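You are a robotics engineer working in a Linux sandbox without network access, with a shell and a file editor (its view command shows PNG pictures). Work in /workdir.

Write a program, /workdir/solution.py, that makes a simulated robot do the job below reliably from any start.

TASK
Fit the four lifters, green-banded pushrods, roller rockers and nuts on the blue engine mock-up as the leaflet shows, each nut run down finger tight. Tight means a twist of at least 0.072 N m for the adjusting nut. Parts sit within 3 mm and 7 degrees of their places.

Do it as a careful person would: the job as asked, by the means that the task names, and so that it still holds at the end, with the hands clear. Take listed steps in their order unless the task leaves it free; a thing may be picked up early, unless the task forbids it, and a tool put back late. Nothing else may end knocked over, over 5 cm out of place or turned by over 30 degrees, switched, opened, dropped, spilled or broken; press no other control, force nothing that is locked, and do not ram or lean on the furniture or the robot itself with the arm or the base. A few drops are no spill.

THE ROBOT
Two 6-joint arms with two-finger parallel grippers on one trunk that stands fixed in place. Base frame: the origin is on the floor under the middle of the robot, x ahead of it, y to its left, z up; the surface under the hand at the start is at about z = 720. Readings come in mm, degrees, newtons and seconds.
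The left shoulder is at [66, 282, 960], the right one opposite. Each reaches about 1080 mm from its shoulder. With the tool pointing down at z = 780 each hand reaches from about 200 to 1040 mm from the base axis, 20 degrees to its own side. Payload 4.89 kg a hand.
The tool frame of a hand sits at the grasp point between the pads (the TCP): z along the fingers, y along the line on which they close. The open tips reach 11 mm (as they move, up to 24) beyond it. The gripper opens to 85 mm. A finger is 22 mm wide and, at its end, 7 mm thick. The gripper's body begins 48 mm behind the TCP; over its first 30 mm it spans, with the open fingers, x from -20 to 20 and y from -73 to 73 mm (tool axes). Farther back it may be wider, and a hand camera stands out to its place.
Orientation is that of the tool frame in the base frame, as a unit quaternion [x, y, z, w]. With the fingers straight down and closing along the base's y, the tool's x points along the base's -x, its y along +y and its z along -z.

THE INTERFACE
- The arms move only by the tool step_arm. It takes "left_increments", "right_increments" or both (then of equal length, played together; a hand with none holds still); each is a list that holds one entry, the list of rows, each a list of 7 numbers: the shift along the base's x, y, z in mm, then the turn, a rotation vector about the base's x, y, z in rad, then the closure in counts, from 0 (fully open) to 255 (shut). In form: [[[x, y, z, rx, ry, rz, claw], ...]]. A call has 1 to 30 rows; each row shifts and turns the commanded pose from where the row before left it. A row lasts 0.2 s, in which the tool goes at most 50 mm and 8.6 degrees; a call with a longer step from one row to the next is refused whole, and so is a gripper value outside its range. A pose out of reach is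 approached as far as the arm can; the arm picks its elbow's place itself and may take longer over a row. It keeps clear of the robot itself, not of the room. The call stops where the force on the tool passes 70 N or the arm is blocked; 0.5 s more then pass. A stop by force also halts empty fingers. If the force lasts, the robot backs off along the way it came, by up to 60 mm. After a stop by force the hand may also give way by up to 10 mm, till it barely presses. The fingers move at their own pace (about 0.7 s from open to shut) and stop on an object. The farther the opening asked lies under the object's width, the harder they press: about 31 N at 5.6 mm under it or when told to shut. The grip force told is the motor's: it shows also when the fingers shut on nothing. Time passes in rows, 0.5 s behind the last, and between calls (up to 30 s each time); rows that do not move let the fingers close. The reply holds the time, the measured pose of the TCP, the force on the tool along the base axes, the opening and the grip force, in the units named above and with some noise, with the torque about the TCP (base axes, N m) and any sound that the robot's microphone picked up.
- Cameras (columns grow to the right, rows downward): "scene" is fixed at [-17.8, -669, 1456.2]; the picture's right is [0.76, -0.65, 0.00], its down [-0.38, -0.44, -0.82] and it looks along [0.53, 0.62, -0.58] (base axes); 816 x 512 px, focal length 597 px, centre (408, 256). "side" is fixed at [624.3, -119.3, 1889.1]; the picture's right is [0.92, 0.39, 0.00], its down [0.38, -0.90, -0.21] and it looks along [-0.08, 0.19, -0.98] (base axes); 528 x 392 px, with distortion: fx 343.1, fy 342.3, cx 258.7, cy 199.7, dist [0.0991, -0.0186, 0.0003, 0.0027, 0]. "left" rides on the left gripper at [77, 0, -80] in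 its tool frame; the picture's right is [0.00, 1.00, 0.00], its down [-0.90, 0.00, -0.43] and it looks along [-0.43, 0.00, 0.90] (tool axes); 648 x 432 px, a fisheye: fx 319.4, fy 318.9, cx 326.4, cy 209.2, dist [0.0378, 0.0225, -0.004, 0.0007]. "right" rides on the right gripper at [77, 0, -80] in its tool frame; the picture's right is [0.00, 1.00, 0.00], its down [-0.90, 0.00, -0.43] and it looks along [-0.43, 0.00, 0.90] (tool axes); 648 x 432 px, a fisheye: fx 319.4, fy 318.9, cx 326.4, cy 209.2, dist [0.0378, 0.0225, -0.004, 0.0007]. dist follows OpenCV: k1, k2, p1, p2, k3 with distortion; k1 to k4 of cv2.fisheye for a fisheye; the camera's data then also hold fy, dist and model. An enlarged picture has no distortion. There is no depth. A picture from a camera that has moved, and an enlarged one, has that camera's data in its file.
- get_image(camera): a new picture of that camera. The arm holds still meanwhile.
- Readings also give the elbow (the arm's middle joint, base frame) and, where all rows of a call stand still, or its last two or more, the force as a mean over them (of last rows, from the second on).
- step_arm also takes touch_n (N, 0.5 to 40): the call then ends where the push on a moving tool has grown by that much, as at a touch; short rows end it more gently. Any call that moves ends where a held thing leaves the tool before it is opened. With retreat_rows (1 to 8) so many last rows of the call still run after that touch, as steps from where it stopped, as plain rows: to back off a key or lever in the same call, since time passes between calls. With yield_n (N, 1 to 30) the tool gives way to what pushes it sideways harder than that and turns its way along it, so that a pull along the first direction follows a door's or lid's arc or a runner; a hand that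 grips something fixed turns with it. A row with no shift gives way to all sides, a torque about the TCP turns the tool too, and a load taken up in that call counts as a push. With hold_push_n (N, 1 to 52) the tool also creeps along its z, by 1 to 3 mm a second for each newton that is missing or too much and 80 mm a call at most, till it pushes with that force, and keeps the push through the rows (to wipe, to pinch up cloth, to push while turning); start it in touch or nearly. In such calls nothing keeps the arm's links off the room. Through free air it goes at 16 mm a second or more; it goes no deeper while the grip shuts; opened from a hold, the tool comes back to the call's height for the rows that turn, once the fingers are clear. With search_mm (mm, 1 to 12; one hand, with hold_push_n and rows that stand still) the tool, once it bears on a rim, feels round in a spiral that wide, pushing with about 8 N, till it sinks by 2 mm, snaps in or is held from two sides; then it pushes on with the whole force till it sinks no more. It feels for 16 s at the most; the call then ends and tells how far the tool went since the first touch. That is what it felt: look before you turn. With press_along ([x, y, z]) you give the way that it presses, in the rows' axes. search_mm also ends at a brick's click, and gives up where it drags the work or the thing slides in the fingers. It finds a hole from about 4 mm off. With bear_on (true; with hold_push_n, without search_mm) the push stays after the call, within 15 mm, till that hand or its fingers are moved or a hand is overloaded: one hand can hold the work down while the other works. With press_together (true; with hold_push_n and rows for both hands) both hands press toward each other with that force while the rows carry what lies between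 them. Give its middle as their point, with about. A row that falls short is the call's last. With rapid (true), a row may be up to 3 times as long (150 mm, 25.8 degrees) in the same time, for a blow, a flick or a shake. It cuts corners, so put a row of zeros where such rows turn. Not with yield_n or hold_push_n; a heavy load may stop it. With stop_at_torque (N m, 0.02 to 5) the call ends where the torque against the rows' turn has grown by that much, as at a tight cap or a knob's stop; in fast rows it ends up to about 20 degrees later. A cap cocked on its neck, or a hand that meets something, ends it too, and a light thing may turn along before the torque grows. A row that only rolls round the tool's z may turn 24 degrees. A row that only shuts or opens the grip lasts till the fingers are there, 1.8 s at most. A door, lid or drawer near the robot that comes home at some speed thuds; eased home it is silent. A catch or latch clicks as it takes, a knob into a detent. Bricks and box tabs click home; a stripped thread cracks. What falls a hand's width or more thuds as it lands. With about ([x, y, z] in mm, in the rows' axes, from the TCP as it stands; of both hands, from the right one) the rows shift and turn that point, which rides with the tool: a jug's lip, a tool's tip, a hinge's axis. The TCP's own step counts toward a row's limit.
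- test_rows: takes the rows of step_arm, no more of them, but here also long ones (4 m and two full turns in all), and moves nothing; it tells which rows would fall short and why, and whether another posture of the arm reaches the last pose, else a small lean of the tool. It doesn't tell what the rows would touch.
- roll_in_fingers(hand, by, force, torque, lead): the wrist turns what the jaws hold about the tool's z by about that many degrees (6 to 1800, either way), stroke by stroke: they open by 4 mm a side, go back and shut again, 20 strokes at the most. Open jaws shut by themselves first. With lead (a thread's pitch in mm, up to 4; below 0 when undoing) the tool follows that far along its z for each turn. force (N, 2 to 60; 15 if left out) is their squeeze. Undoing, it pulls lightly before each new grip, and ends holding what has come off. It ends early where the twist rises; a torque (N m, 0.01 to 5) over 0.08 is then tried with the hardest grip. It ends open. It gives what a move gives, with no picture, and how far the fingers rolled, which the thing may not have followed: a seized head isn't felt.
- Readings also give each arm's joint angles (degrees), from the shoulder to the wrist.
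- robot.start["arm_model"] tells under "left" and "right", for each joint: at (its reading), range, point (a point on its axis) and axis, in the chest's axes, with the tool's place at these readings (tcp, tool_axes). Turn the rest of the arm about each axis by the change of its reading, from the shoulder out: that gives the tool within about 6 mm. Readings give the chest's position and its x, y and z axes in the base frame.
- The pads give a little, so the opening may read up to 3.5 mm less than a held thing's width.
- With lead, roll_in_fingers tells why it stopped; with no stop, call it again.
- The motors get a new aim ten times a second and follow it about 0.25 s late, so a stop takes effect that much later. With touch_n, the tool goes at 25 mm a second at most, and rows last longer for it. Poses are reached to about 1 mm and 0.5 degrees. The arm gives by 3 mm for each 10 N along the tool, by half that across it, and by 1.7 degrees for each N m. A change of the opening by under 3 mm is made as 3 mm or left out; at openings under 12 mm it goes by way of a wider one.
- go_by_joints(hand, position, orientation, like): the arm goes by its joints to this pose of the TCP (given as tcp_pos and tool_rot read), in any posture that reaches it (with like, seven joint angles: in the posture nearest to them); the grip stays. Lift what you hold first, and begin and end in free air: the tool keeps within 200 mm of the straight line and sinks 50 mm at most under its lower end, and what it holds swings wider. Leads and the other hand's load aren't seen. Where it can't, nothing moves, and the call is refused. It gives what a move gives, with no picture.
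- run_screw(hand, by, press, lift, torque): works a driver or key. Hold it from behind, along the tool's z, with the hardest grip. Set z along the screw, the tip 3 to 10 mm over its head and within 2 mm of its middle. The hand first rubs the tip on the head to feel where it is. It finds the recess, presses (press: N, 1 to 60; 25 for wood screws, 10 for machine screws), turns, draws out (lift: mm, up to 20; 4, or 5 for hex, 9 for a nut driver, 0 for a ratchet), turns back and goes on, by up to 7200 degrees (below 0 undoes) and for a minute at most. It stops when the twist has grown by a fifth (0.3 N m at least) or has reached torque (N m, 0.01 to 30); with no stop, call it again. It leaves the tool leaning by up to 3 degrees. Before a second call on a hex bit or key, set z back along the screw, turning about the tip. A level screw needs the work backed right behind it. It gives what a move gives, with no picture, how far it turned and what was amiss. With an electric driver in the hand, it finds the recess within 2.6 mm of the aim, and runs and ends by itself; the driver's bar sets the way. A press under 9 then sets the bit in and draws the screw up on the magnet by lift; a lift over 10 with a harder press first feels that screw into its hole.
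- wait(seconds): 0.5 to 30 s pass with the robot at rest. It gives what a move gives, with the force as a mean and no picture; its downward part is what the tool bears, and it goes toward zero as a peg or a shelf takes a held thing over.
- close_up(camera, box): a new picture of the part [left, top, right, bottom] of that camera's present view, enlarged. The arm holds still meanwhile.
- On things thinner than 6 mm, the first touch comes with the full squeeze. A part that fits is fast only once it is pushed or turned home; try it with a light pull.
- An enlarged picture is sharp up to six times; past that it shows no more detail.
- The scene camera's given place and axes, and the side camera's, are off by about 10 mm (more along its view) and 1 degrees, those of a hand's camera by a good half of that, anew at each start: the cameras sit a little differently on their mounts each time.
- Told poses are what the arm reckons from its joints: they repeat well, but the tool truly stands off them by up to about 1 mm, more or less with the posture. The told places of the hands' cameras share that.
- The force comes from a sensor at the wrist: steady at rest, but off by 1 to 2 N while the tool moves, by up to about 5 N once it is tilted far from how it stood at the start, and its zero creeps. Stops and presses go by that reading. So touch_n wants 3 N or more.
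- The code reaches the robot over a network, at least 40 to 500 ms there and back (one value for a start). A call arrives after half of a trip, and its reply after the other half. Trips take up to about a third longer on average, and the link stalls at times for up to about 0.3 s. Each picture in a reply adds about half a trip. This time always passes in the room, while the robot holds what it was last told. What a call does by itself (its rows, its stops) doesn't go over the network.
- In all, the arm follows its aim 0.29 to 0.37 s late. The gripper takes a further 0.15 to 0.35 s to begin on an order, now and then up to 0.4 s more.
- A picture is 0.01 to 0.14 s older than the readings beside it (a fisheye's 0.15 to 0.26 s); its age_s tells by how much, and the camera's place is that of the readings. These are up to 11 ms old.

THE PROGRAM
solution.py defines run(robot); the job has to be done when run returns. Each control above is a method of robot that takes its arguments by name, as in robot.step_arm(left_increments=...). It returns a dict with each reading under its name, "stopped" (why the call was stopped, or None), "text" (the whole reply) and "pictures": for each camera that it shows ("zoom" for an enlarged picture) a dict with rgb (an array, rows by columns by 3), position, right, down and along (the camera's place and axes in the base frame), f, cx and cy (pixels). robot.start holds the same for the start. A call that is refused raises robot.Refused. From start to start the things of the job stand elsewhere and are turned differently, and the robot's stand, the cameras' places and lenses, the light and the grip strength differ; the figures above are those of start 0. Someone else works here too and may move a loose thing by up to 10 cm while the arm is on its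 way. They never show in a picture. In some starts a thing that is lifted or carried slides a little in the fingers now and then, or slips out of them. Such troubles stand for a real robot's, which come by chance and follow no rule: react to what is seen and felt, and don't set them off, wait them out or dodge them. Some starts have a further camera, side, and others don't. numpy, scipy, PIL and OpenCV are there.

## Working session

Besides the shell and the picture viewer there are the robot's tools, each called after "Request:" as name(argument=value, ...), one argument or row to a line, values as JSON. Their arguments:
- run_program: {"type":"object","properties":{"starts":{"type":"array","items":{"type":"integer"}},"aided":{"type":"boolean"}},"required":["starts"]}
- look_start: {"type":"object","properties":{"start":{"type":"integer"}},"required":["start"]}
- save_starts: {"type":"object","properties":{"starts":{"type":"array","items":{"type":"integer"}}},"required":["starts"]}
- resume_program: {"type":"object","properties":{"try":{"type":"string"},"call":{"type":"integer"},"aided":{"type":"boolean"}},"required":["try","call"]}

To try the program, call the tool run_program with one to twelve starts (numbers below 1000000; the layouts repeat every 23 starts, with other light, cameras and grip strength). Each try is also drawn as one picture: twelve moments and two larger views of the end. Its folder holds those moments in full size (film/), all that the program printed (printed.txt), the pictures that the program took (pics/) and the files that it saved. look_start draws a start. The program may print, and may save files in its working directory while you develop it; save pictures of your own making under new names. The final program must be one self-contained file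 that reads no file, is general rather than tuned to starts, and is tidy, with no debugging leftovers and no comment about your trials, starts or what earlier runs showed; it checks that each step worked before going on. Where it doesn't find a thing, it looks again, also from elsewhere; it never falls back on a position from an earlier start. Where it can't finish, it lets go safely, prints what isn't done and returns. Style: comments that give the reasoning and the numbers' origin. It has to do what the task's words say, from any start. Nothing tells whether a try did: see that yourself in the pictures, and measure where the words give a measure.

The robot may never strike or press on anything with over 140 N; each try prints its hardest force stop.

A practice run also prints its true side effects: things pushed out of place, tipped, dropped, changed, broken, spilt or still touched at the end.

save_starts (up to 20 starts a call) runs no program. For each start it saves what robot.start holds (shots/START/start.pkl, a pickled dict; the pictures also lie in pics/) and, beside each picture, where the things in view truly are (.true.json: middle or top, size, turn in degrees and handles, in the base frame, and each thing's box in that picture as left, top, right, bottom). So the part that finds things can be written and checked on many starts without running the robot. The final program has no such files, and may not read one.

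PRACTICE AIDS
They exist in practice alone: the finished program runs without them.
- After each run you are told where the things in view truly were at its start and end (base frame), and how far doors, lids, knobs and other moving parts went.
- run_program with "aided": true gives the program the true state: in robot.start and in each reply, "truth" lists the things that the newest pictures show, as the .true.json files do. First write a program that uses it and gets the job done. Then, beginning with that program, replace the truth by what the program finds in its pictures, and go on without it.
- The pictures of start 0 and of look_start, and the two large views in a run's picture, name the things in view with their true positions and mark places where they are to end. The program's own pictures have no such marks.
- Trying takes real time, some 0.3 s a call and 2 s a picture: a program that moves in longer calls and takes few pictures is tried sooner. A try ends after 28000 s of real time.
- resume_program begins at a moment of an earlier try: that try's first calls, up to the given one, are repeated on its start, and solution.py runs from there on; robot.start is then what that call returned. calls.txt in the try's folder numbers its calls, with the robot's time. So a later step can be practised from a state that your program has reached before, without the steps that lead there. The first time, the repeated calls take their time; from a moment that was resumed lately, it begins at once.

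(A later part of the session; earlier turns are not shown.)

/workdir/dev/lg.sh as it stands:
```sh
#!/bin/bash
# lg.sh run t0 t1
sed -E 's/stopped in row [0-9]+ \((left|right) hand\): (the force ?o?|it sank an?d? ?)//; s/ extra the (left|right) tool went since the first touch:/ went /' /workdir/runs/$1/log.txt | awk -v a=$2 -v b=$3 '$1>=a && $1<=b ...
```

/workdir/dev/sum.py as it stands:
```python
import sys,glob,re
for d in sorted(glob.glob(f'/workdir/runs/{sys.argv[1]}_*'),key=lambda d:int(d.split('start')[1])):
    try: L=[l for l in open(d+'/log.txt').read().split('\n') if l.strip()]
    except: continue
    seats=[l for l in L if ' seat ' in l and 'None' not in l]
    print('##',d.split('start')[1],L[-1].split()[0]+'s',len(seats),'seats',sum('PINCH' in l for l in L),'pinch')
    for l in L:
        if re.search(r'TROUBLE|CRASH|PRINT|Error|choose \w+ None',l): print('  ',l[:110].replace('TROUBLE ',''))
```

Request:
run_program(
  starts=[55,59,56,57,60,61,62,64],
  aided=true,
)

```text
start 55: the program ran to its end; ended at 4805 s after 1460 calls; force stops 0; side effects: none; picture: runs/029_start55/film.png
truly, at the start (base frame, mm): solid lifter middle [659.0, 203.0, 750.0], turned 178.0 degrees; green-banded pushrod middle [519.0, 249.0, 809.0], turned -46.0 degrees; roller rocker middle [850.0, 173.0, 737.0], turned -63.0 degrees; solid lifter middle [647.0, -100.0, 731.0], turned -41.0 degrees; green-banded pushrod middle [586.0, 181.0, 809.0], turned -46.0 degrees; roller rocker middle [878.0, -214.0, 751.0], turned -46.0 degrees; solid lifter middle [617.0, 351.0, 745.0], turned 62.0 degrees; green-banded pushrod middle [566.0, 295.0, 809.0], turned -46.0 degrees; roller rocker middle [866.0, -47.0, 741.0], turned 136.0 degrees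; solid lifter middle [693.0, 325.0, 745.0], turned 121.0 degrees; green-banded pushrod middle [599.0, 261.0, 809.0], turned -46.0 degrees; roller rocker middle [947.0, 13.0, 739.0], turned -86.0 degrees; adjusting nut middle [664.0, -132.0, 728.0], turned -71.0 degrees; adjusting nut middle [885.0, -126.0, 740.0], turned -169.0 degrees; adjusting nut middle [1027.0, -55.0, 728.0], turned -7.0 degrees; adjusting nut middle [757.0, -131.0, 736.0], turned 11.0 degrees
truly, at the end (base frame, mm): solid lifter middle [722.0, -65.0, 791.0], turned 64.0 degrees; green-banded pushrod middle [702.0, -25.0, 894.0], turned -45.0 degrees; roller rocker middle [731.0, 4.0, 981.0], turned -136.0 degrees; solid lifter middle [692.0, -35.0, 791.0], turned 4.0 degrees; green-banded pushrod middle [732.0, -54.0, 894.0], turned 62.0 degrees; roller rocker middle [683.0, 52.0, 981.0], turned -136.0 degrees; solid lifter middle [614.0, 43.0, 791.0], turned -147.0 degrees; green-banded pushrod middle [624.0, 53.0, 894.0], turned -57.0 degrees; roller rocker middle [653.0, 82.0, 981.0], turned -136.0 degrees; solid lifter middle [644.0, 13.0, 791.0], turned -162.0 degrees; green-banded pushrod middle [654.0, 24.0, 894.0], turned -61.0 degrees; roller rocker middle [761.0, -25.0, 981.0], turned -136.0 degrees; adjusting nut middle [652.0, 80.0, 999.0], turned 96.0 degrees; adjusting nut middle [681.0, 51.0, 999.0], turned 86.0 degrees; adjusting nut middle [759.0, -27.0, 999.0], turned 96.0 degrees; adjusting nut middle [730.0, 3.0, 999.0], turned 137.0 degrees
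[0, 0, 0, np.int64(0)] 2

start 59: the program ran to its end; ended at 3691 s after 1096 calls; force stops 0; side effects: none; picture: runs/029_start59/film.png
truly, at the start (base frame, mm): solid lifter middle [537.0, -317.0, 731.0], turned 90.0 degrees; green-banded pushrod middle [711.0, -124.0, 809.0], turned -90.0 degrees; roller rocker middle [645.0, -589.0, 741.0], turned -100.0 degrees; solid lifter middle [528.0, -111.0, 745.0], turned -149.0 degrees; green-banded pushrod middle [712.0, -220.0, 809.0], turned -89.0 degrees; roller rocker middle [731.0, -593.0, 739.0], turned 9.0 degrees; solid lifter middle [683.0, -286.0, 753.0], turned 102.0 degrees; green-banded pushrod middle [776.0, -123.0, 809.0], turned -89.0 degrees; roller rocker middle [558.0, -798.0, 739.0], turned -90.0 degrees; solid lifter middle [753.0, -272.0, 745.0], turned 117.0 degrees; green-banded pushrod middle [776.0, -171.0, 809.0], turned -90.0 degrees; roller rocker middle [824.0, -557.0, 739.0], turned 100.0 degrees; adjusting nut middle [524.0, -675.0, 728.0], turned 41.0 degrees; adjusting nut middle [694.0, -702.0, 740.0], turned 120.0 degrees; adjusting nut middle [627.0, -784.0, 728.0], turned -78.0 degrees; adjusting nut middle [606.0, -703.0, 740.0], turned 163.0 degrees
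truly, at the end (base frame, mm): solid lifter middle [615.0, -463.0, 791.0], turned -105.0 degrees; green-banded pushrod middle [629.0, -396.0, 894.0], turned -90.0 degrees; roller rocker middle [670.0, -396.0, 981.0], turned 180.0 degrees; solid lifter middle [615.0, -354.0, 791.0], turned -180.0 degrees; green-banded pushrod middle [630.0, -505.0, 894.0], turned -87.0 degrees; roller rocker middle [670.0, -506.0, 981.0], turned -177.0 degrees; solid lifter middle [615.0, -396.0, 791.0], turned 173.0 degrees; green-banded pushrod middle [629.0, -354.0, 894.0], turned -105.0 degrees; roller rocker middle [670.0, -354.0, 981.0], turned -179.0 degrees; solid lifter middle [615.0, -506.0, 791.0], turned -180.0 degrees; green-banded pushrod middle [629.0, -464.0, 894.0], turned -89.0 degrees; roller rocker middle [670.0, -464.0, 981.0], turned -179.0 degrees; adjusting nut middle [668.0, -506.0, 999.0], turned 146.0 degrees; adjusting nut middle [668.0, -354.0, 999.0], turned 68.0 degrees; adjusting nut middle [668.0, -396.0, 999.0], turned 56.0 degrees; adjusting nut middle [668.0, -464.0, 999.0], turned 55.0 degrees
[0, 0, 0, 0] 2

start 56: the program ran to its end; ended at 3256 s after 1050 calls; force stops 0; side effects: none; picture: runs/029_start56/film.png
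truly, at the start (base frame, mm): solid lifter middle [581.0, -76.0, 737.0], turned -35.0 degrees; green-banded pushrod middle [612.0, 74.0, 809.0], turned -90.0 degrees; roller rocker middle [758.0, -404.0, 739.0], turned 3.0 degrees; solid lifter middle [720.0, 59.0, 745.0], turned 22.0 degrees; green-banded pushrod middle [612.0, -22.0, 809.0], turned -90.0 degrees; roller rocker middle [633.0, -460.0, 755.0], turned -115.0 degrees; solid lifter middle [463.0, -77.0, 745.0], turned -19.0 degrees; green-banded pushrod middle [677.0, 74.0, 809.0], turned -90.0 degrees; roller rocker middle [737.0, -351.0, 733.0], turned 22.0 degrees; solid lifter middle [742.0, 14.0, 745.0], turned -101.0 degrees; green-banded pushrod middle [677.0, 27.0, 809.0], turned -90.0 degrees; roller rocker middle [451.0, -574.0, 739.0], turned -173.0 degrees; adjusting nut middle [418.0, -234.0, 728.0], turned -110.0 degrees; adjusting nut middle [652.0, -613.0, 728.0], turned 41.0 degrees; adjusting nut middle [759.0, -462.0, 728.0], turned 11.0 degrees; adjusting nut middle [703.0, -590.0, 728.0], turned 9.0 degrees
truly, at the end (base frame, mm): solid lifter middle [515.0, -306.0, 791.0], turned -155.0 degrees; green-banded pushrod middle [529.0, -264.0, 894.0], turned -105.0 degrees; roller rocker middle [570.0, -264.0, 981.0], turned -179.0 degrees; solid lifter middle [515.0, -196.0, 791.0], turned -159.0 degrees; green-banded pushrod middle [529.0, -195.0, 894.0], turned -120.0 degrees; roller rocker middle [570.0, -154.0, 981.0], turned 179.0 degrees; solid lifter middle [515.0, -154.0, 791.0], turned 20.0 degrees; green-banded pushrod middle [529.0, -154.0, 894.0], turned -106.0 degrees; roller rocker middle [570.0, -306.0, 981.0], turned 179.0 degrees; solid lifter middle [515.0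, -264.0, 791.0], turned 17.0 degrees; green-banded pushrod middle [529.0, -306.0, 894.0], turned -105.0 degrees; roller rocker middle [570.0, -196.0, 981.0], turned 179.0 degrees; adjusting nut middle [568.0, -154.0, 999.0], turned 23.0 degrees; adjusting nut middle [568.0, -306.0, 999.0], turned 90.0 degrees; adjusting nut middle [568.0, -196.0, 999.0], turned 70.0 degrees; adjusting nut middle [568.0, -264.0, 999.0], turned 80.0 degrees
[0, 0, 0, 0] 0

start 57: the program ran to its end; ended at 3714 s after 1153 calls; force stops 0; side effects: none; picture: runs/029_start57/film.png
truly, at the start (base frame, mm): solid lifter middle [670.0, 397.0, 745.0], turned 129.0 degrees; green-banded pushrod middle [546.0, 439.0, 809.0], turned -89.0 degrees; roller rocker middle [423.0, -264.0, 739.0], turned 97.0 degrees; solid lifter middle [458.0, 281.0, 745.0], turned 51.0 degrees; green-banded pushrod middle [547.0, 343.0, 809.0], turned -89.0 degrees; roller rocker middle [634.0, -254.0, 739.0], turned 120.0 degrees; solid lifter middle [376.0, 181.0, 745.0], turned 178.0 degrees; green-banded pushrod middle [611.0, 440.0, 809.0], turned -89.0 degrees; roller rocker middle [732.0, 87.0, 739.0], turned -150.0 degrees; solid lifter middle [715.0, 201.0, 745.0], turned 76.0 degrees; green-banded pushrod middle [611.0, 392.0, 809.0], turned -89.0 degrees; roller rocker middle [709.0, -88.0, 739.0], turned 99.0 degrees; adjusting nut middle [379.0, 118.0, 728.0], turned 64.0 degrees; adjusting nut middle [425.0, -33.0, 728.0], turned -91.0 degrees; adjusting nut middle [464.0, -36.0, 738.0], turned -153.0 degrees; adjusting nut middle [396.0, -114.0, 737.0], turned -117.0 degrees
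truly, at the end (base frame, mm): solid lifter middle [465.0, 154.0, 791.0], turned -67.0 degrees; green-banded pushrod middle [479.0, 154.0, 894.0], turned -104.0 degrees; roller rocker middle [520.0, 86.0, 981.0], turned 180.0 degrees; solid lifter middle [465.0, 86.0, 791.0], turned 155.0 degrees; green-banded pushrod middle [479.0, 44.0, 894.0], turned -105.0 degrees; roller rocker middle [520.0, 196.0, 981.0], turned 179.0 degrees; solid lifter middle [465.0, 196.0, 791.0], turned 176.0 degrees; green-banded pushrod middle [479.0, 196.0, 894.0], turned -110.0 degrees; roller rocker middle [520.0, 44.0, 981.0], turned 179.0 degrees; solid lifter middle [465.0, 44.0, 791.0], turned 16.0 degrees; green-banded pushrod middle [480.0, 86.0, 894.0], turned -105.0 degrees; roller rocker middle [520.0, 154.0, 981.0], turned 179.0 degrees; adjusting nut middle [518.0, 196.0, 999.0], turned 73.0 degrees; adjusting nut middle [518.0, 44.0, 999.0], turned 117.0 degrees; adjusting nut middle [518.0, 154.0, 999.0], turned 53.0 degrees; adjusting nut middle [518.0, 86.0, 999.0], turned 102.0 degrees
[0, 0, 0, 0] 2

start 60: the program ran to its end; ended at 3417 s after 994 calls; force stops 0; side effects: none; picture: runs/029_start60/film.png
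truly, at the start (base frame, mm): solid lifter middle [468.0, 237.0, 745.0], turned -152.0 degrees; green-banded pushrod middle [612.0, 374.0, 809.0], turned -90.0 degrees; roller rocker middle [725.0, -275.0, 739.0], turned -129.0 degrees; solid lifter middle [444.0, 122.0, 745.0], turned -55.0 degrees; green-banded pushrod middle [612.0, 278.0, 809.0], turned -90.0 degrees; roller rocker middle [755.0, -106.0, 739.0], turned -103.0 degrees; solid lifter middle [547.0, 417.0, 745.0], turned 27.0 degrees; green-banded pushrod middle [677.0, 374.0, 809.0], turned -90.0 degrees; roller rocker middle [490.0, -297.0, 739.0], turned 73.0 degrees; solid lifter middle [534.0, 238.0, 745.0], turned -143.0 degrees; green-banded pushrod middle [677.0, 326.0, 809.0], turned -90.0 degrees; roller rocker middle [717.0, -222.0, 741.0], turned -2.0 degrees; adjusting nut middle [673.0, -87.0, 728.0], turned 95.0 degrees; adjusting nut middle [428.0, -172.0, 728.0], turned 176.0 degrees; adjusting nut middle [449.0, -17.0, 728.0], turned -76.0 degrees; adjusting nut middle [412.0, -290.0, 728.0], turned 175.0 degrees
truly, at the end (base frame, mm): solid lifter middle [515.0, 36.0, 791.0], turned -62.0 degrees; green-banded pushrod middle [529.0, 36.0, 894.0], turned -91.0 degrees; roller rocker middle [570.0, 104.0, 981.0], turned 179.0 degrees; solid lifter middle [515.0, 146.0, 791.0], turned -72.0 degrees; green-banded pushrod middle [529.0, 104.0, 894.0], turned -119.0 degrees; roller rocker middle [570.0, -6.0, 980.0], turned 179.0 degrees; solid lifter middle [515.0, 104.0, 791.0], turned 132.0 degrees; green-banded pushrod middle [529.0, 146.0, 894.0], turned -108.0 degrees; roller rocker middle [570.0, 146.0, 981.0], turned 179.0 degrees; solid lifter middle [515.0, -6.0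, 791.0], turned -39.0 degrees; green-banded pushrod middle [529.0, -6.0, 894.0], turned -150.0 degrees; roller rocker middle [570.0, 36.0, 981.0], turned 179.0 degrees; adjusting nut middle [568.0, -6.0, 998.0], turned 73.0 degrees; adjusting nut middle [568.0, 36.0, 999.0], turned 151.0 degrees; adjusting nut middle [568.0, 104.0, 999.0], turned 51.0 degrees; adjusting nut middle [568.0, 146.0, 999.0], turned -10.0 degrees
[0, 0, 0, 0] 1

start 61: the program ran to its end; ended at 3800 s after 1285 calls; force stops 0; side effects: none; picture: runs/029_start61/film.png
truly, at the start (base frame, mm): solid lifter middle [681.0, 160.0, 745.0], turned -67.0 degrees; green-banded pushrod middle [662.0, 124.0, 809.0], turned -90.0 degrees; roller rocker middle [461.0, -460.0, 733.0], turned 23.0 degrees; solid lifter middle [640.0, 168.0, 745.0], turned -4.0 degrees; green-banded pushrod middle [662.0, 28.0, 809.0], turned -90.0 degrees; roller rocker middle [758.0, -396.0, 755.0], turned 14.0 degrees; solid lifter middle [543.0, 164.0, 745.0], turned 44.0 degrees; green-banded pushrod middle [727.0, 124.0, 809.0], turned -90.0 degrees; roller rocker middle [582.0, -557.0, 733.0], turned -2.0 degrees; solid lifter middle [778.0, 25.0, 745.0], turned 30.0 degrees; green-banded pushrod middle [727.0, 77.0, 809.0], turned -90.0 degrees; roller rocker middle [823.0, -521.0, 733.0], turned -86.0 degrees; adjusting nut middle [483.0, -410.0, 728.0], turned -148.0 degrees; adjusting nut middle [465.0, -149.0, 728.0], turned 58.0 degrees; adjusting nut middle [689.0, -332.0, 733.0], turned 51.0 degrees; adjusting nut middle [625.0, -358.0, 734.0], turned 121.0 degrees
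truly, at the end (base frame, mm): solid lifter middle [565.0, -214.0, 791.0], turned 41.0 degrees; green-banded pushrod middle [579.0, -214.0, 894.0], turned -103.0 degrees; roller rocker middle [620.0, -214.0, 981.0], turned 180.0 degrees; solid lifter middle [565.0, -104.0, 791.0], turned 41.0 degrees; green-banded pushrod middle [579.0, -145.0, 894.0], turned -107.0 degrees; roller rocker middle [620.0, -104.0, 981.0], turned 179.0 degrees; solid lifter middle [565.0, -146.0, 791.0], turned 3.0 degrees; green-banded pushrod middle [579.0, -103.0, 894.0], turned -120.0 degrees; roller rocker middle [620.0, -146.0, 981.0], turned 179.0 degrees; solid lifter middle [565.0, -256.0, 791.0], turned 133.0 degrees; green-banded pushrod middle [579.0, -256.0, 894.0], turned -106.0 degrees; roller rocker middle [620.0, -256.0, 981.0], turned 180.0 degrees; adjusting nut middle [618.0, -104.0, 999.0], turned -175.0 degrees; adjusting nut middle [618.0, -256.0, 999.0], turned 161.0 degrees; adjusting nut middle [618.0, -214.0, 999.0], turned 4.0 degrees; adjusting nut middle [618.0, -146.0, 999.0], turned 25.0 degrees
[0, 0, 0, 0] 3

start 62: the program ran to its end; ended at 3129 s after 961 calls; force stops 0; side effects: none; picture: runs/029_start62/film.png
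truly, at the start (base frame, mm): solid lifter middle [761.0, 223.0, 745.0], turned 107.0 degrees; green-banded pushrod middle [612.0, 274.0, 809.0], turned -90.0 degrees; roller rocker middle [764.0, -289.0, 733.0], turned 100.0 degrees; solid lifter middle [425.0, 101.0, 745.0], turned 72.0 degrees; green-banded pushrod middle [612.0, 178.0, 809.0], turned -90.0 degrees; roller rocker middle [658.0, -406.0, 739.0], turned 53.0 degrees; solid lifter middle [473.0, 130.0, 745.0], turned 135.0 degrees; green-banded pushrod middle [677.0, 274.0, 809.0], turned -90.0 degrees; roller rocker middle [443.0, -414.0, 739.0], turned 38.0 degrees; solid lifter middle [457.0, 0.0, 745.0], turned 159.0 degrees; green-banded pushrod middle [677.0, 226.0, 809.0], turned -90.0 degrees; roller rocker middle [727.0, -90.0, 739.0], turned -48.0 degrees; adjusting nut middle [411.0, -234.0, 728.0], turned -107.0 degrees; adjusting nut middle [557.0, -415.0, 728.0], turned 89.0 degrees; adjusting nut middle [657.0, -295.0, 740.0], turned -117.0 degrees; adjusting nut middle [780.0, -248.0, 728.0], turned -98.0 degrees
truly, at the end (base frame, mm): solid lifter middle [515.0, -64.0, 791.0], turned -149.0 degrees; green-banded pushrod middle [529.0, 4.0, 894.0], turned -165.0 degrees; roller rocker middle [570.0, 4.0, 981.0], turned 180.0 degrees; solid lifter middle [515.0, 4.0, 791.0], turned 43.0 degrees; green-banded pushrod middle [529.0, 46.0, 894.0], turned -104.0 degrees; roller rocker middle [570.0, 46.0, 981.0], turned 179.0 degrees; solid lifter middle [515.0, -106.0, 791.0], turned -105.0 degrees; green-banded pushrod middle [529.0, -64.0, 894.0], turned -105.0 degrees; roller rocker middle [570.0, -64.0, 981.0], turned 179.0 degrees; solid lifter middle [515.0, 46.0, 791.0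], turned 157.0 degrees; green-banded pushrod middle [529.0, -106.0, 894.0], turned -89.0 degrees; roller rocker middle [570.0, -106.0, 981.0], turned 179.0 degrees; adjusting nut middle [568.0, -64.0, 999.0], turned 30.0 degrees; adjusting nut middle [568.0, -106.0, 999.0], turned 51.0 degrees; adjusting nut middle [568.0, 46.0, 999.0], turned 34.0 degrees; adjusting nut middle [568.0, 4.0, 999.0], turned 15.0 degrees
[0, 0, 0, 0] 0

start 64: the program ran to its end; ended at 3324 s after 977 calls; force stops 0; side effects: none; picture: runs/029_start64/film.png
truly, at the start (base frame, mm): solid lifter middle [427.0, 261.0, 745.0], turned -40.0 degrees; green-banded pushrod middle [608.0, 450.0, 809.0], turned -92.0 degrees; roller rocker middle [737.0, -60.0, 739.0], turned -52.0 degrees; solid lifter middle [729.0, 414.0, 745.0], turned 4.0 degrees; green-banded pushrod middle [604.0, 354.0, 809.0], turned -92.0 degrees; roller rocker middle [532.0, 11.0, 738.0], turned -165.0 degrees; solid lifter middle [745.0, 369.0, 745.0], turned -47.0 degrees; green-banded pushrod middle [673.0, 447.0, 809.0], turned -92.0 degrees; roller rocker middle [767.0, 6.0, 739.0], turned 76.0 degrees; solid lifter middle [444.0, 167.0, 731.0], turned 91.0 degrees; green-banded pushrod middle [671.0, 400.0, 809.0], turned -92.0 degrees; roller rocker middle [571.0, -199.0, 739.0], turned -67.0 degrees; adjusting nut middle [692.0, -102.0, 740.0], turned -78.0 degrees; adjusting nut middle [422.0, -77.0, 728.0], turned -57.0 degrees; adjusting nut middle [538.0, -79.0, 740.0], turned 98.0 degrees; adjusting nut middle [634.0, -163.0, 740.0], turned -146.0 degrees
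truly, at the end (base frame, mm): solid lifter middle [515.0, 246.0, 791.0], turned -41.0 degrees; green-banded pushrod middle [529.0, 204.0, 894.0], turned -101.0 degrees; roller rocker middle [570.0, 204.0, 981.0], turned -180.0 degrees; solid lifter middle [515.0, 204.0, 791.0], turned 155.0 degrees; green-banded pushrod middle [529.0, 94.0, 894.0], turned -16.0 degrees; roller rocker middle [570.0, 136.0, 981.0], turned 178.0 degrees; solid lifter middle [515.0, 136.0, 791.0], turned 42.0 degrees; green-banded pushrod middle [529.0, 246.0, 894.0], turned -119.0 degrees; roller rocker middle [570.0, 94.0, 981.0], turned 179.0 degrees; solid lifter middle [515.0, 94.0, 791.0], turned -4.0 degrees; green-banded pushrod middle [529.0, 136.0, 894.0], turned -105.0 degrees; roller rocker middle [570.0, 246.0, 981.0], turned 179.0 degrees; adjusting nut middle [568.0, 94.0, 999.0], turned 49.0 degrees; adjusting nut middle [568.0, 204.0, 999.0], turned 56.0 degrees; adjusting nut middle [568.0, 136.0, 999.0], turned 57.0 degrees; adjusting nut middle [568.0, 246.0, 999.0], turned 48.0 degrees
[0, 0, 0, np.int64(0)] 0
```

```bash
cd /workdir; cp -r src tmp/src_029; python -W ignore dev/sum.py 029 | grep -v PRINT; grep SURPRISE runs/029_*/log.txt | cut -c15-120; export OMP_NUM_THREADS=1; (nohup python -W ignore tmp/u14.py k 100 210 > tmp/k1.txt 2>&1 &)
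```

```text
## 55 4794s 22 seats 6 pinch
   248 p48 a rocker is no longer where it was seen
   864 p119 choose left None 282cpu
   932 p123 choose right None 306cpu
   1133 p137 choose right None 361cpu
   2488 p247 choose left None 566cpu
   2582 p253 the fingers shut to 0.0 mm, which is not on the rocker
   2754 p288 choose left None 624cpu
## 56 3247s 20 seats 2 pinch
## 57 3704s 22 seats 3 pinch
   1429 p153 a rocker is no longer where it was seen
   1573 p188 choose left None 390cpu
   1795 p208 choose left None 433cpu
   2797 p259 no nut is where one was seen
## 59 3683s 23 seats 1 pinch
   678 p76 choose right None 180cpu
   742 p80 choose left None 197cpu
   1888 p179 no rocker is where one was seen
   1983 p210 the left camera can't get near the rocker
## 60 3409s 20 seats 2 pinch
   1167 p126 the pushrod did not go down into its place
## 61 3790s 22 seats 0 pinch
   312 p75 a rocker is no longer where it was seen
   591 p140 the right hand stopped in a narrow place: stopped in row 7 (right hand): the held thing left 
   1876 p301 a rocker is no longer where it was seen
## 62 3122s 20 seats 1 pinch
## 64 3318s 24 seats 2 pinch
55/log.txt:4540 p389 SURPRISE nut -34.0 3 None 0.54 0.4,-1.9,-7.4,-7.6,-1.4,2.1
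59/log.txt:1170 p110 SURPRISE lifter -76.0 3 None 0.68 3.3,-2.1,1.2,-5.7,-6.5,0.0
61/log.txt:1323 p239 SURPRISE lifter 76.0 3 None 0.18 -1.2,1.0,0.3,1.1,2.2,30.0
64/log.txt:719 p83 SURPRISE lifter 76.0 3 None 0.42 0.7,0.6,1.2,3.6,-5.3,45.0
64/log.txt:744 p87 SURPRISE lifter 34.0 3 None 0.45 2.7,3.2,0.4,2.9,-7.0,44.9
64/log.txt:876 p101 SURPRISE lifter -76.0 3 None 0.45 -0.4,0.4,-0.2,3.7,2.8,0.2
64/log.txt:3299 p245 SURPRISE nut 76.0 3 None 0.70 0.6,-3.4,-6.3,-7.9,-1.0,19.4
```

View /workdir/runs/029_start59/film.png

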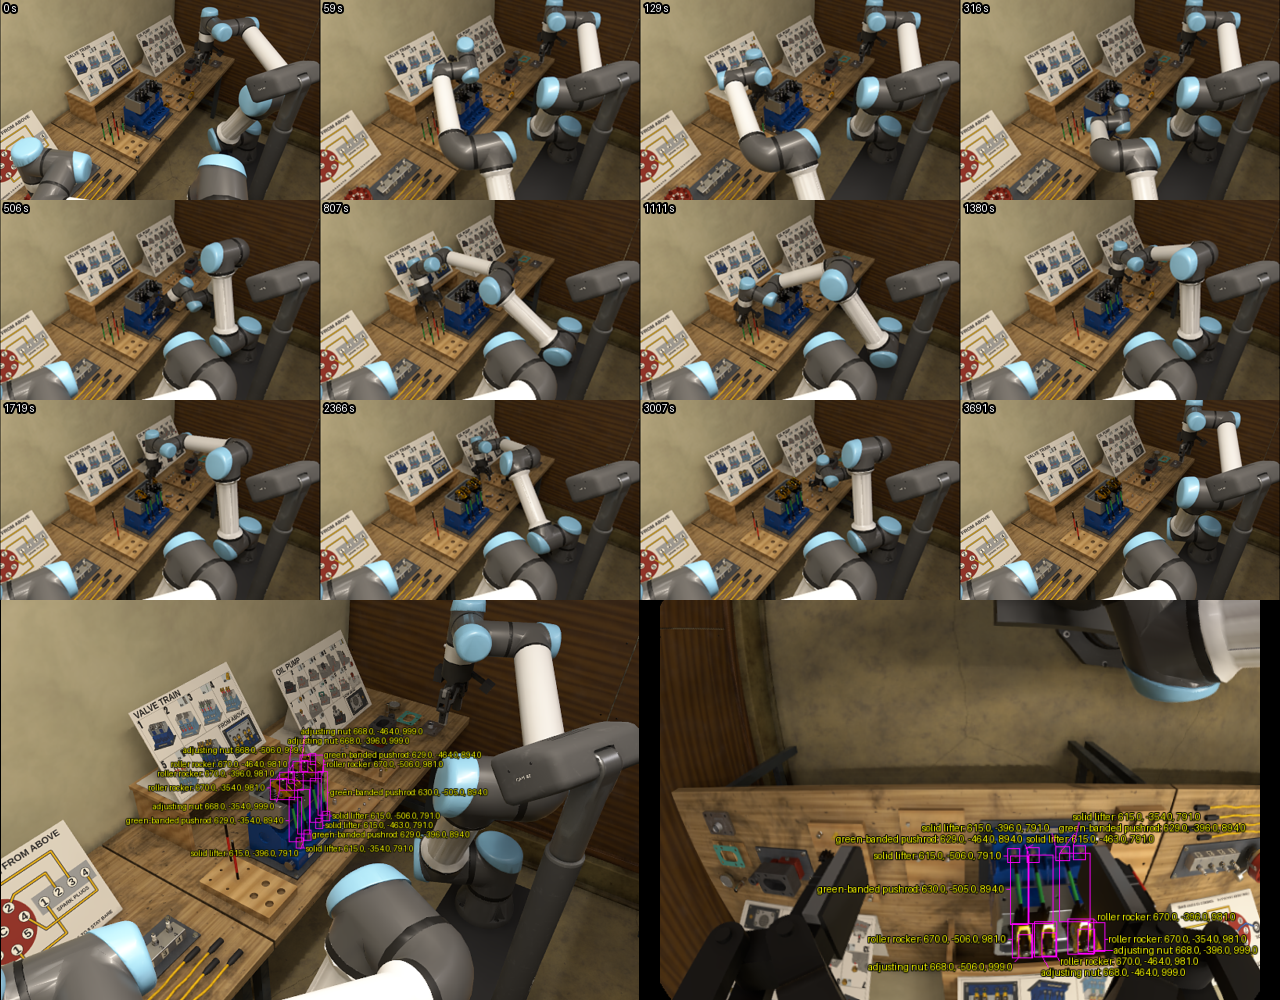

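```bash
cd /workdir && L(){ echo "== $1"; dev/lg.sh 029_start$1 $2 $3 175 | grep -v " seat "; }; L 60 1020 1480; L 59 1840 2150; L 57 2700 2960; L 55 2400 2900; L 61 150 760; grep stock runs/029_start5[57]/log.txt | cut -c15-200 | head -5
```

```text
== 60
1023 p116 measure pushrod True 3 0.90 109,257,89 [err -0.2,-0.0,-0.9 tilt 2/2]
1023 p117 choose left pushrod st -76.0 cost 6.5 w 8 gaps 21 21 grip -4,0,88,0,165,0 lean 14>5 214cpu
1051 p119 took gap 7.9 sc 0.91 trim 0.1,-0.3,-0.0 dev 0.4,0.0,-1.5
1064 p120 in_hand 0.74 slid -0.3,-0.4,-0.1 0.4 [err -0.5,-0.8,-0.3 tilt 1/0]
1108 p123 in_hand 0.76 slid -0.0,0.0,0.1 0.0 [err -0.1,0.2,-0.5 tilt 1/0]
1151 p126 in_hand 0.78 slid -0.1,0.0,-0.1 0.1 [err -0.0,-0.0,-0.4 tilt 1/0]
1167 p126 TROUBLE the pushrod did not go down into its place
1190 p126 set down pushrod 109,256,90
1274 p157 stock 21 pus71 peg46(7,-255,10) pum63 red87 red84 pus79 roc78 roc72 roc71 roc60 nut80 nut76 nut74 nut69
1323 p160 measure pushrod True 3 0.89 109,258,89 [err -1.0,-0.4,-0.8 tilt 4/3]
1323 p161 choose right pushrod st -76.0 cost 8.5 w 8 gaps 21 21 grip -7,0,87,0,150,0 lean 26>21 269cpu
1347 p163 took gap 7.9 sc 0.85 trim 0.1,-0.1,-0.0 dev 0.2,0.0,-1.5
1364 p164 in_hand 0.73 slid -0.2,-0.1,-0.1 0.0 [err -1.0,0.3,-0.2 tilt 0/0]
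1376 p164  stop r 4  short 0.2,-1.8,2.9 at -59,-75,262 F -1,-0,2
1422 p170 measure rocker True 3 0.86 -78,-368,19 [err -0.8,-1.1,-0.7 tilt 45/45]
1422 p171 choose right rocker st 76.0 cost 6.5 w 26 gaps 39 39 grip -9,0,16,-174,0,-47 lean 15>30 284cpu
1455 p173 took gap 25.9 sc 0.79 trim 0.4,0.2,0.2 dev -0.2,0.7,-0.1
1468 p174 in_hand 0.79 slid -0.8,-0.7,-0.4 0.4 [err -0.0,-0.4,-0.3 tilt 0/0]
1479 p174  stop r 4  short 0.5,1.0,2.7 at -8,76,270 F -1,0,2
== 59
1845 p173  stop r 4  short 0.8,-0.8,7.9 at -17,34,275 F -1,-1,1
1888 p179 measure rocker False 3 0.42 58,-165,20 [err -5.5,-0.6,0.6 tilt 63/45]
1888 p179 TROUBLE no rocker is where one was seen
1983 p210 stock 21 pus67 peg57 pum72 red84 red76 roc70 nut82 nut81 nut78 nut75
1983 p210 TROUBLE the left camera can't get near the rocker
2101 p241 stock 21 pus63 peg60 pum74 red83 red75 roc69 nut83 nut80 nut78 nut78
2144 p244 measure rocker True 3 0.85 63,-164,20 [err -0.1,0.1,0.7 tilt 45/45]
2144 p245 choose right rocker st None cost 17.7 w 65 gaps 72 78 grip -7,2,20,107,88,39 lean 9>9 PINCH 468cpu
== 57
2713 p253  roll (900.0, False)  z 1032.7
2749 p253  roll (223.0, True) the twist at the wrist rose to the torque asked fo z 1032.5
2761 p253  roll (9.0, True) the twist at the wrist rose to the torque asked fo z 1032.5
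2797 p259 measure nut False 3 0.59 -52,460,9 [err -52.4,385.3,-270.8 tilt 91/0]
2797 p259 TROUBLE no nut is where one was seen
2868 p290 stock 21 pus75 peg52 pum63 red84 red84 nut67 nut63
2911 p293 measure nut True 3 0.88 -120,-237,18 [err 1.0,1.2,0.6 tilt 123/123]
2911 p294 choose right nut st None cost 9.5 w 18 gaps 31 31 grip 19,0,-8,-0,-90,-0 lean 36>0 635cpu
2959 p296 took gap 14.8 sc 0.78 trim -0.5,-0.0,-0.9 dev -0.3,-0.6,-0.3
== 55
2424 p239 took gap 26.0 sc 0.80 trim 0.3,-0.2,-0.1 dev 0.1,0.1,-0.1
2436 p240 in_hand 0.77 slid 0.4,-0.1,0.2 0.1 [err 0.6,-0.6,-0.4 tilt 0/1]
2445 p240  stop l 4  short 1.2,0.5,2.8 at -9,-33,270 F -1,2,1
2488 p246 measure rocker True 3 0.85 161,-180,19 [err -0.4,-0.7,-0.8 tilt 45/45]
2488 p247 choose left None 566cpu
2540 p250 measure rocker True 3 0.80 161,-181,19 [err 0.7,-1.8,-0.2 tilt 45/45]
2540 p251 choose right rocker st None cost 22.1 w 54 gaps 58 67 grip -17,8,14,69,79,27 lean 36>36 PINCH 585cpu
2580 p253  stop r  stopped in row 1 (right hand): the held th short 1.4,0.0,-3.3 at 150,-183,39 F -2,-1,0
2582 p253 TROUBLE the fingers shut to 0.0 mm, which is not on the rocker
2688 p284 stock 21 pus57 peg52 pum53 red88 red88 roc82 nut80 nut74 nut68 nut65
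2754 p287 measure rocker True 3 0.93 201,-191,13 [err -0.3,-0.3,-0.6 tilt 90/90]
2754 p288 choose left None 624cpu
2803 p291 measure rocker True 3 0.86 202,-192,14 [err 1.4,-1.1,0.6 tilt 91/90]
2803 p292 choose right rocker st None cost 19.8 w 41 gaps 72 54 grip -7,-15,2,-69,19,-57 lean 51>51 PINCH 638cpu
2842 p294 took gap 38.9 sc 0.87 trim -0.3,0.4,0.0 dev 0.3,-0.7,0.1
2862 p294  stop r 4  short -1.6,-0.0,5.7 at -77,368,29 F -1,-2,1
2869 p294 set down rocker -74,379,15
2900 p297 measure rocker True 3 0.92 -74,380,14 [err 0.1,-0.4,0.2 tilt 91/90]
2900 p298 choose left rocker st None cost 8.8 w 39 gaps 52 52 grip -4,-18,2,-11,110,113 lean 10>10 652cpu
== 61
162 p43 stock 20 pus69 peg48(22,-263,10) pum81 pus83 red75 pus74 red67 pus62 pus56 roc83 roc78 roc77 nut82 nut81 lif72 nut69 lif69 nut67 lif66 lif66
258 p71 stock 21 pus69 peg52 pum79 pus77 pus72 red71 pus64 red63 pus59 roc83 roc77 roc51 roc43(-55,530,24) nut83 nut80 lif70 nut70 lif68 lif68 lif68 nut63
312 p74 measure lifter True 3 0.86 -74,345,25 [err 1.4,0.6,-0.4 tilt 0/0]
312 p75 TROUBLE a rocker is no longer where it was seen
413 p106 stock 20 pus72 peg48(22,-263,10) pum81 pus86 red84 pus77 red70 pus64 pus57 roc82 roc77 roc76 nut84 nut82 lif72 lif70 nut70 nut70 lif68 lif65
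510 p134 stock 21 pus72 peg46(22,-263,10) pum79 pus78 red71 pus68 red67 pus60 pus60 roc79 roc76 roc68 roc45(-55,528,25) nut80 nut80 lif73 lif70 nut70 lif68 nut68 lif61
560 p137 measure lifter True 3 0.90 -74,344,25 [err 0.8,0.2,-0.6 tilt 0/0]
560 p138 choose right lifter st 76.0 cost 6.5 w 22 gaps 35 35 grip -10,0,34,0,150,0 lean 30>30 328cpu
591 p140  stop r 15 stopped in row 7 (right hand): the held th short -0.8,-0.3,-19.7 at -77,353,85 F 1,2,-2
591 p140 TROUBLE the right hand stopped in a narrow place: stopped in row 7 (right hand): the held thing left the tool; the commanded pose is now the measured one
682 p171 stock 20 pus69 peg51 pum79 pus83 pus74 red72 red68 pus60 pus57 roc83 roc77 roc76 nut80 nut78 lif72 lif70 nut69 lif69 lif68 nut67
55/log.txt:171 p43 stock 21 pus63 peg52 pum61 pus91 red88 pus86 pus85 pus84 red83 roc75 roc74 roc66 roc54 nut82 lif78 nut77 lif77 nut75 lif74 lif69 nut69
55/log.txt:343 p79 stock 21 pus60 peg50(-16,-254,10) pum53 pus90 red87 pus87 pus84 pus84 red84 roc75 roc67 roc66 roc59 nut82 nut77 lif76 lif76 lif75 nut73 lif68 nut67
55/log.txt:2688 p284 stock 21 pus57 peg52 pum53 red88 red88 roc82 nut80 nut74 nut68 nut65
57/log.txt:159 p43 stock 21 pus74 peg50 pum75 red89 pus86 pus84 red82 pus80 pus77 roc82 roc81 roc67 roc67 lif76 nut74 lif72 lif67 nut67 nut65 nut62 lif59
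57/log.txt:1509 p184 stock 21 pus76 peg49(14,-240,10) pum62 red88 red86 roc74 roc65 nut69 nut68 nut62 nut59
```

```bash
cd /workdir && ls && wc -l src/*.py solution.py && pgrep -af u14; tail -5 tmp/k1.txt; grep -c . tmp/k1.txt; grep XXX tmp/k1.txt; diff -rq src tmp/src_029
```

```text
dev
pics
runs
shots
solution.py
src
start0
tmp
   174 src/a_geometry.py
    57 src/b_view.py
    91 src/c_body.py
    38 src/d_scene.py
   326 src/e_arm.py
   246 src/h_edges.py
    78 src/i_engine.py
   248 src/j_things.py
   196 src/k_scene.py
   244 src/l_plan.py
   457 src/m_job.py
  2234 solution.py
  4389 total
0
```

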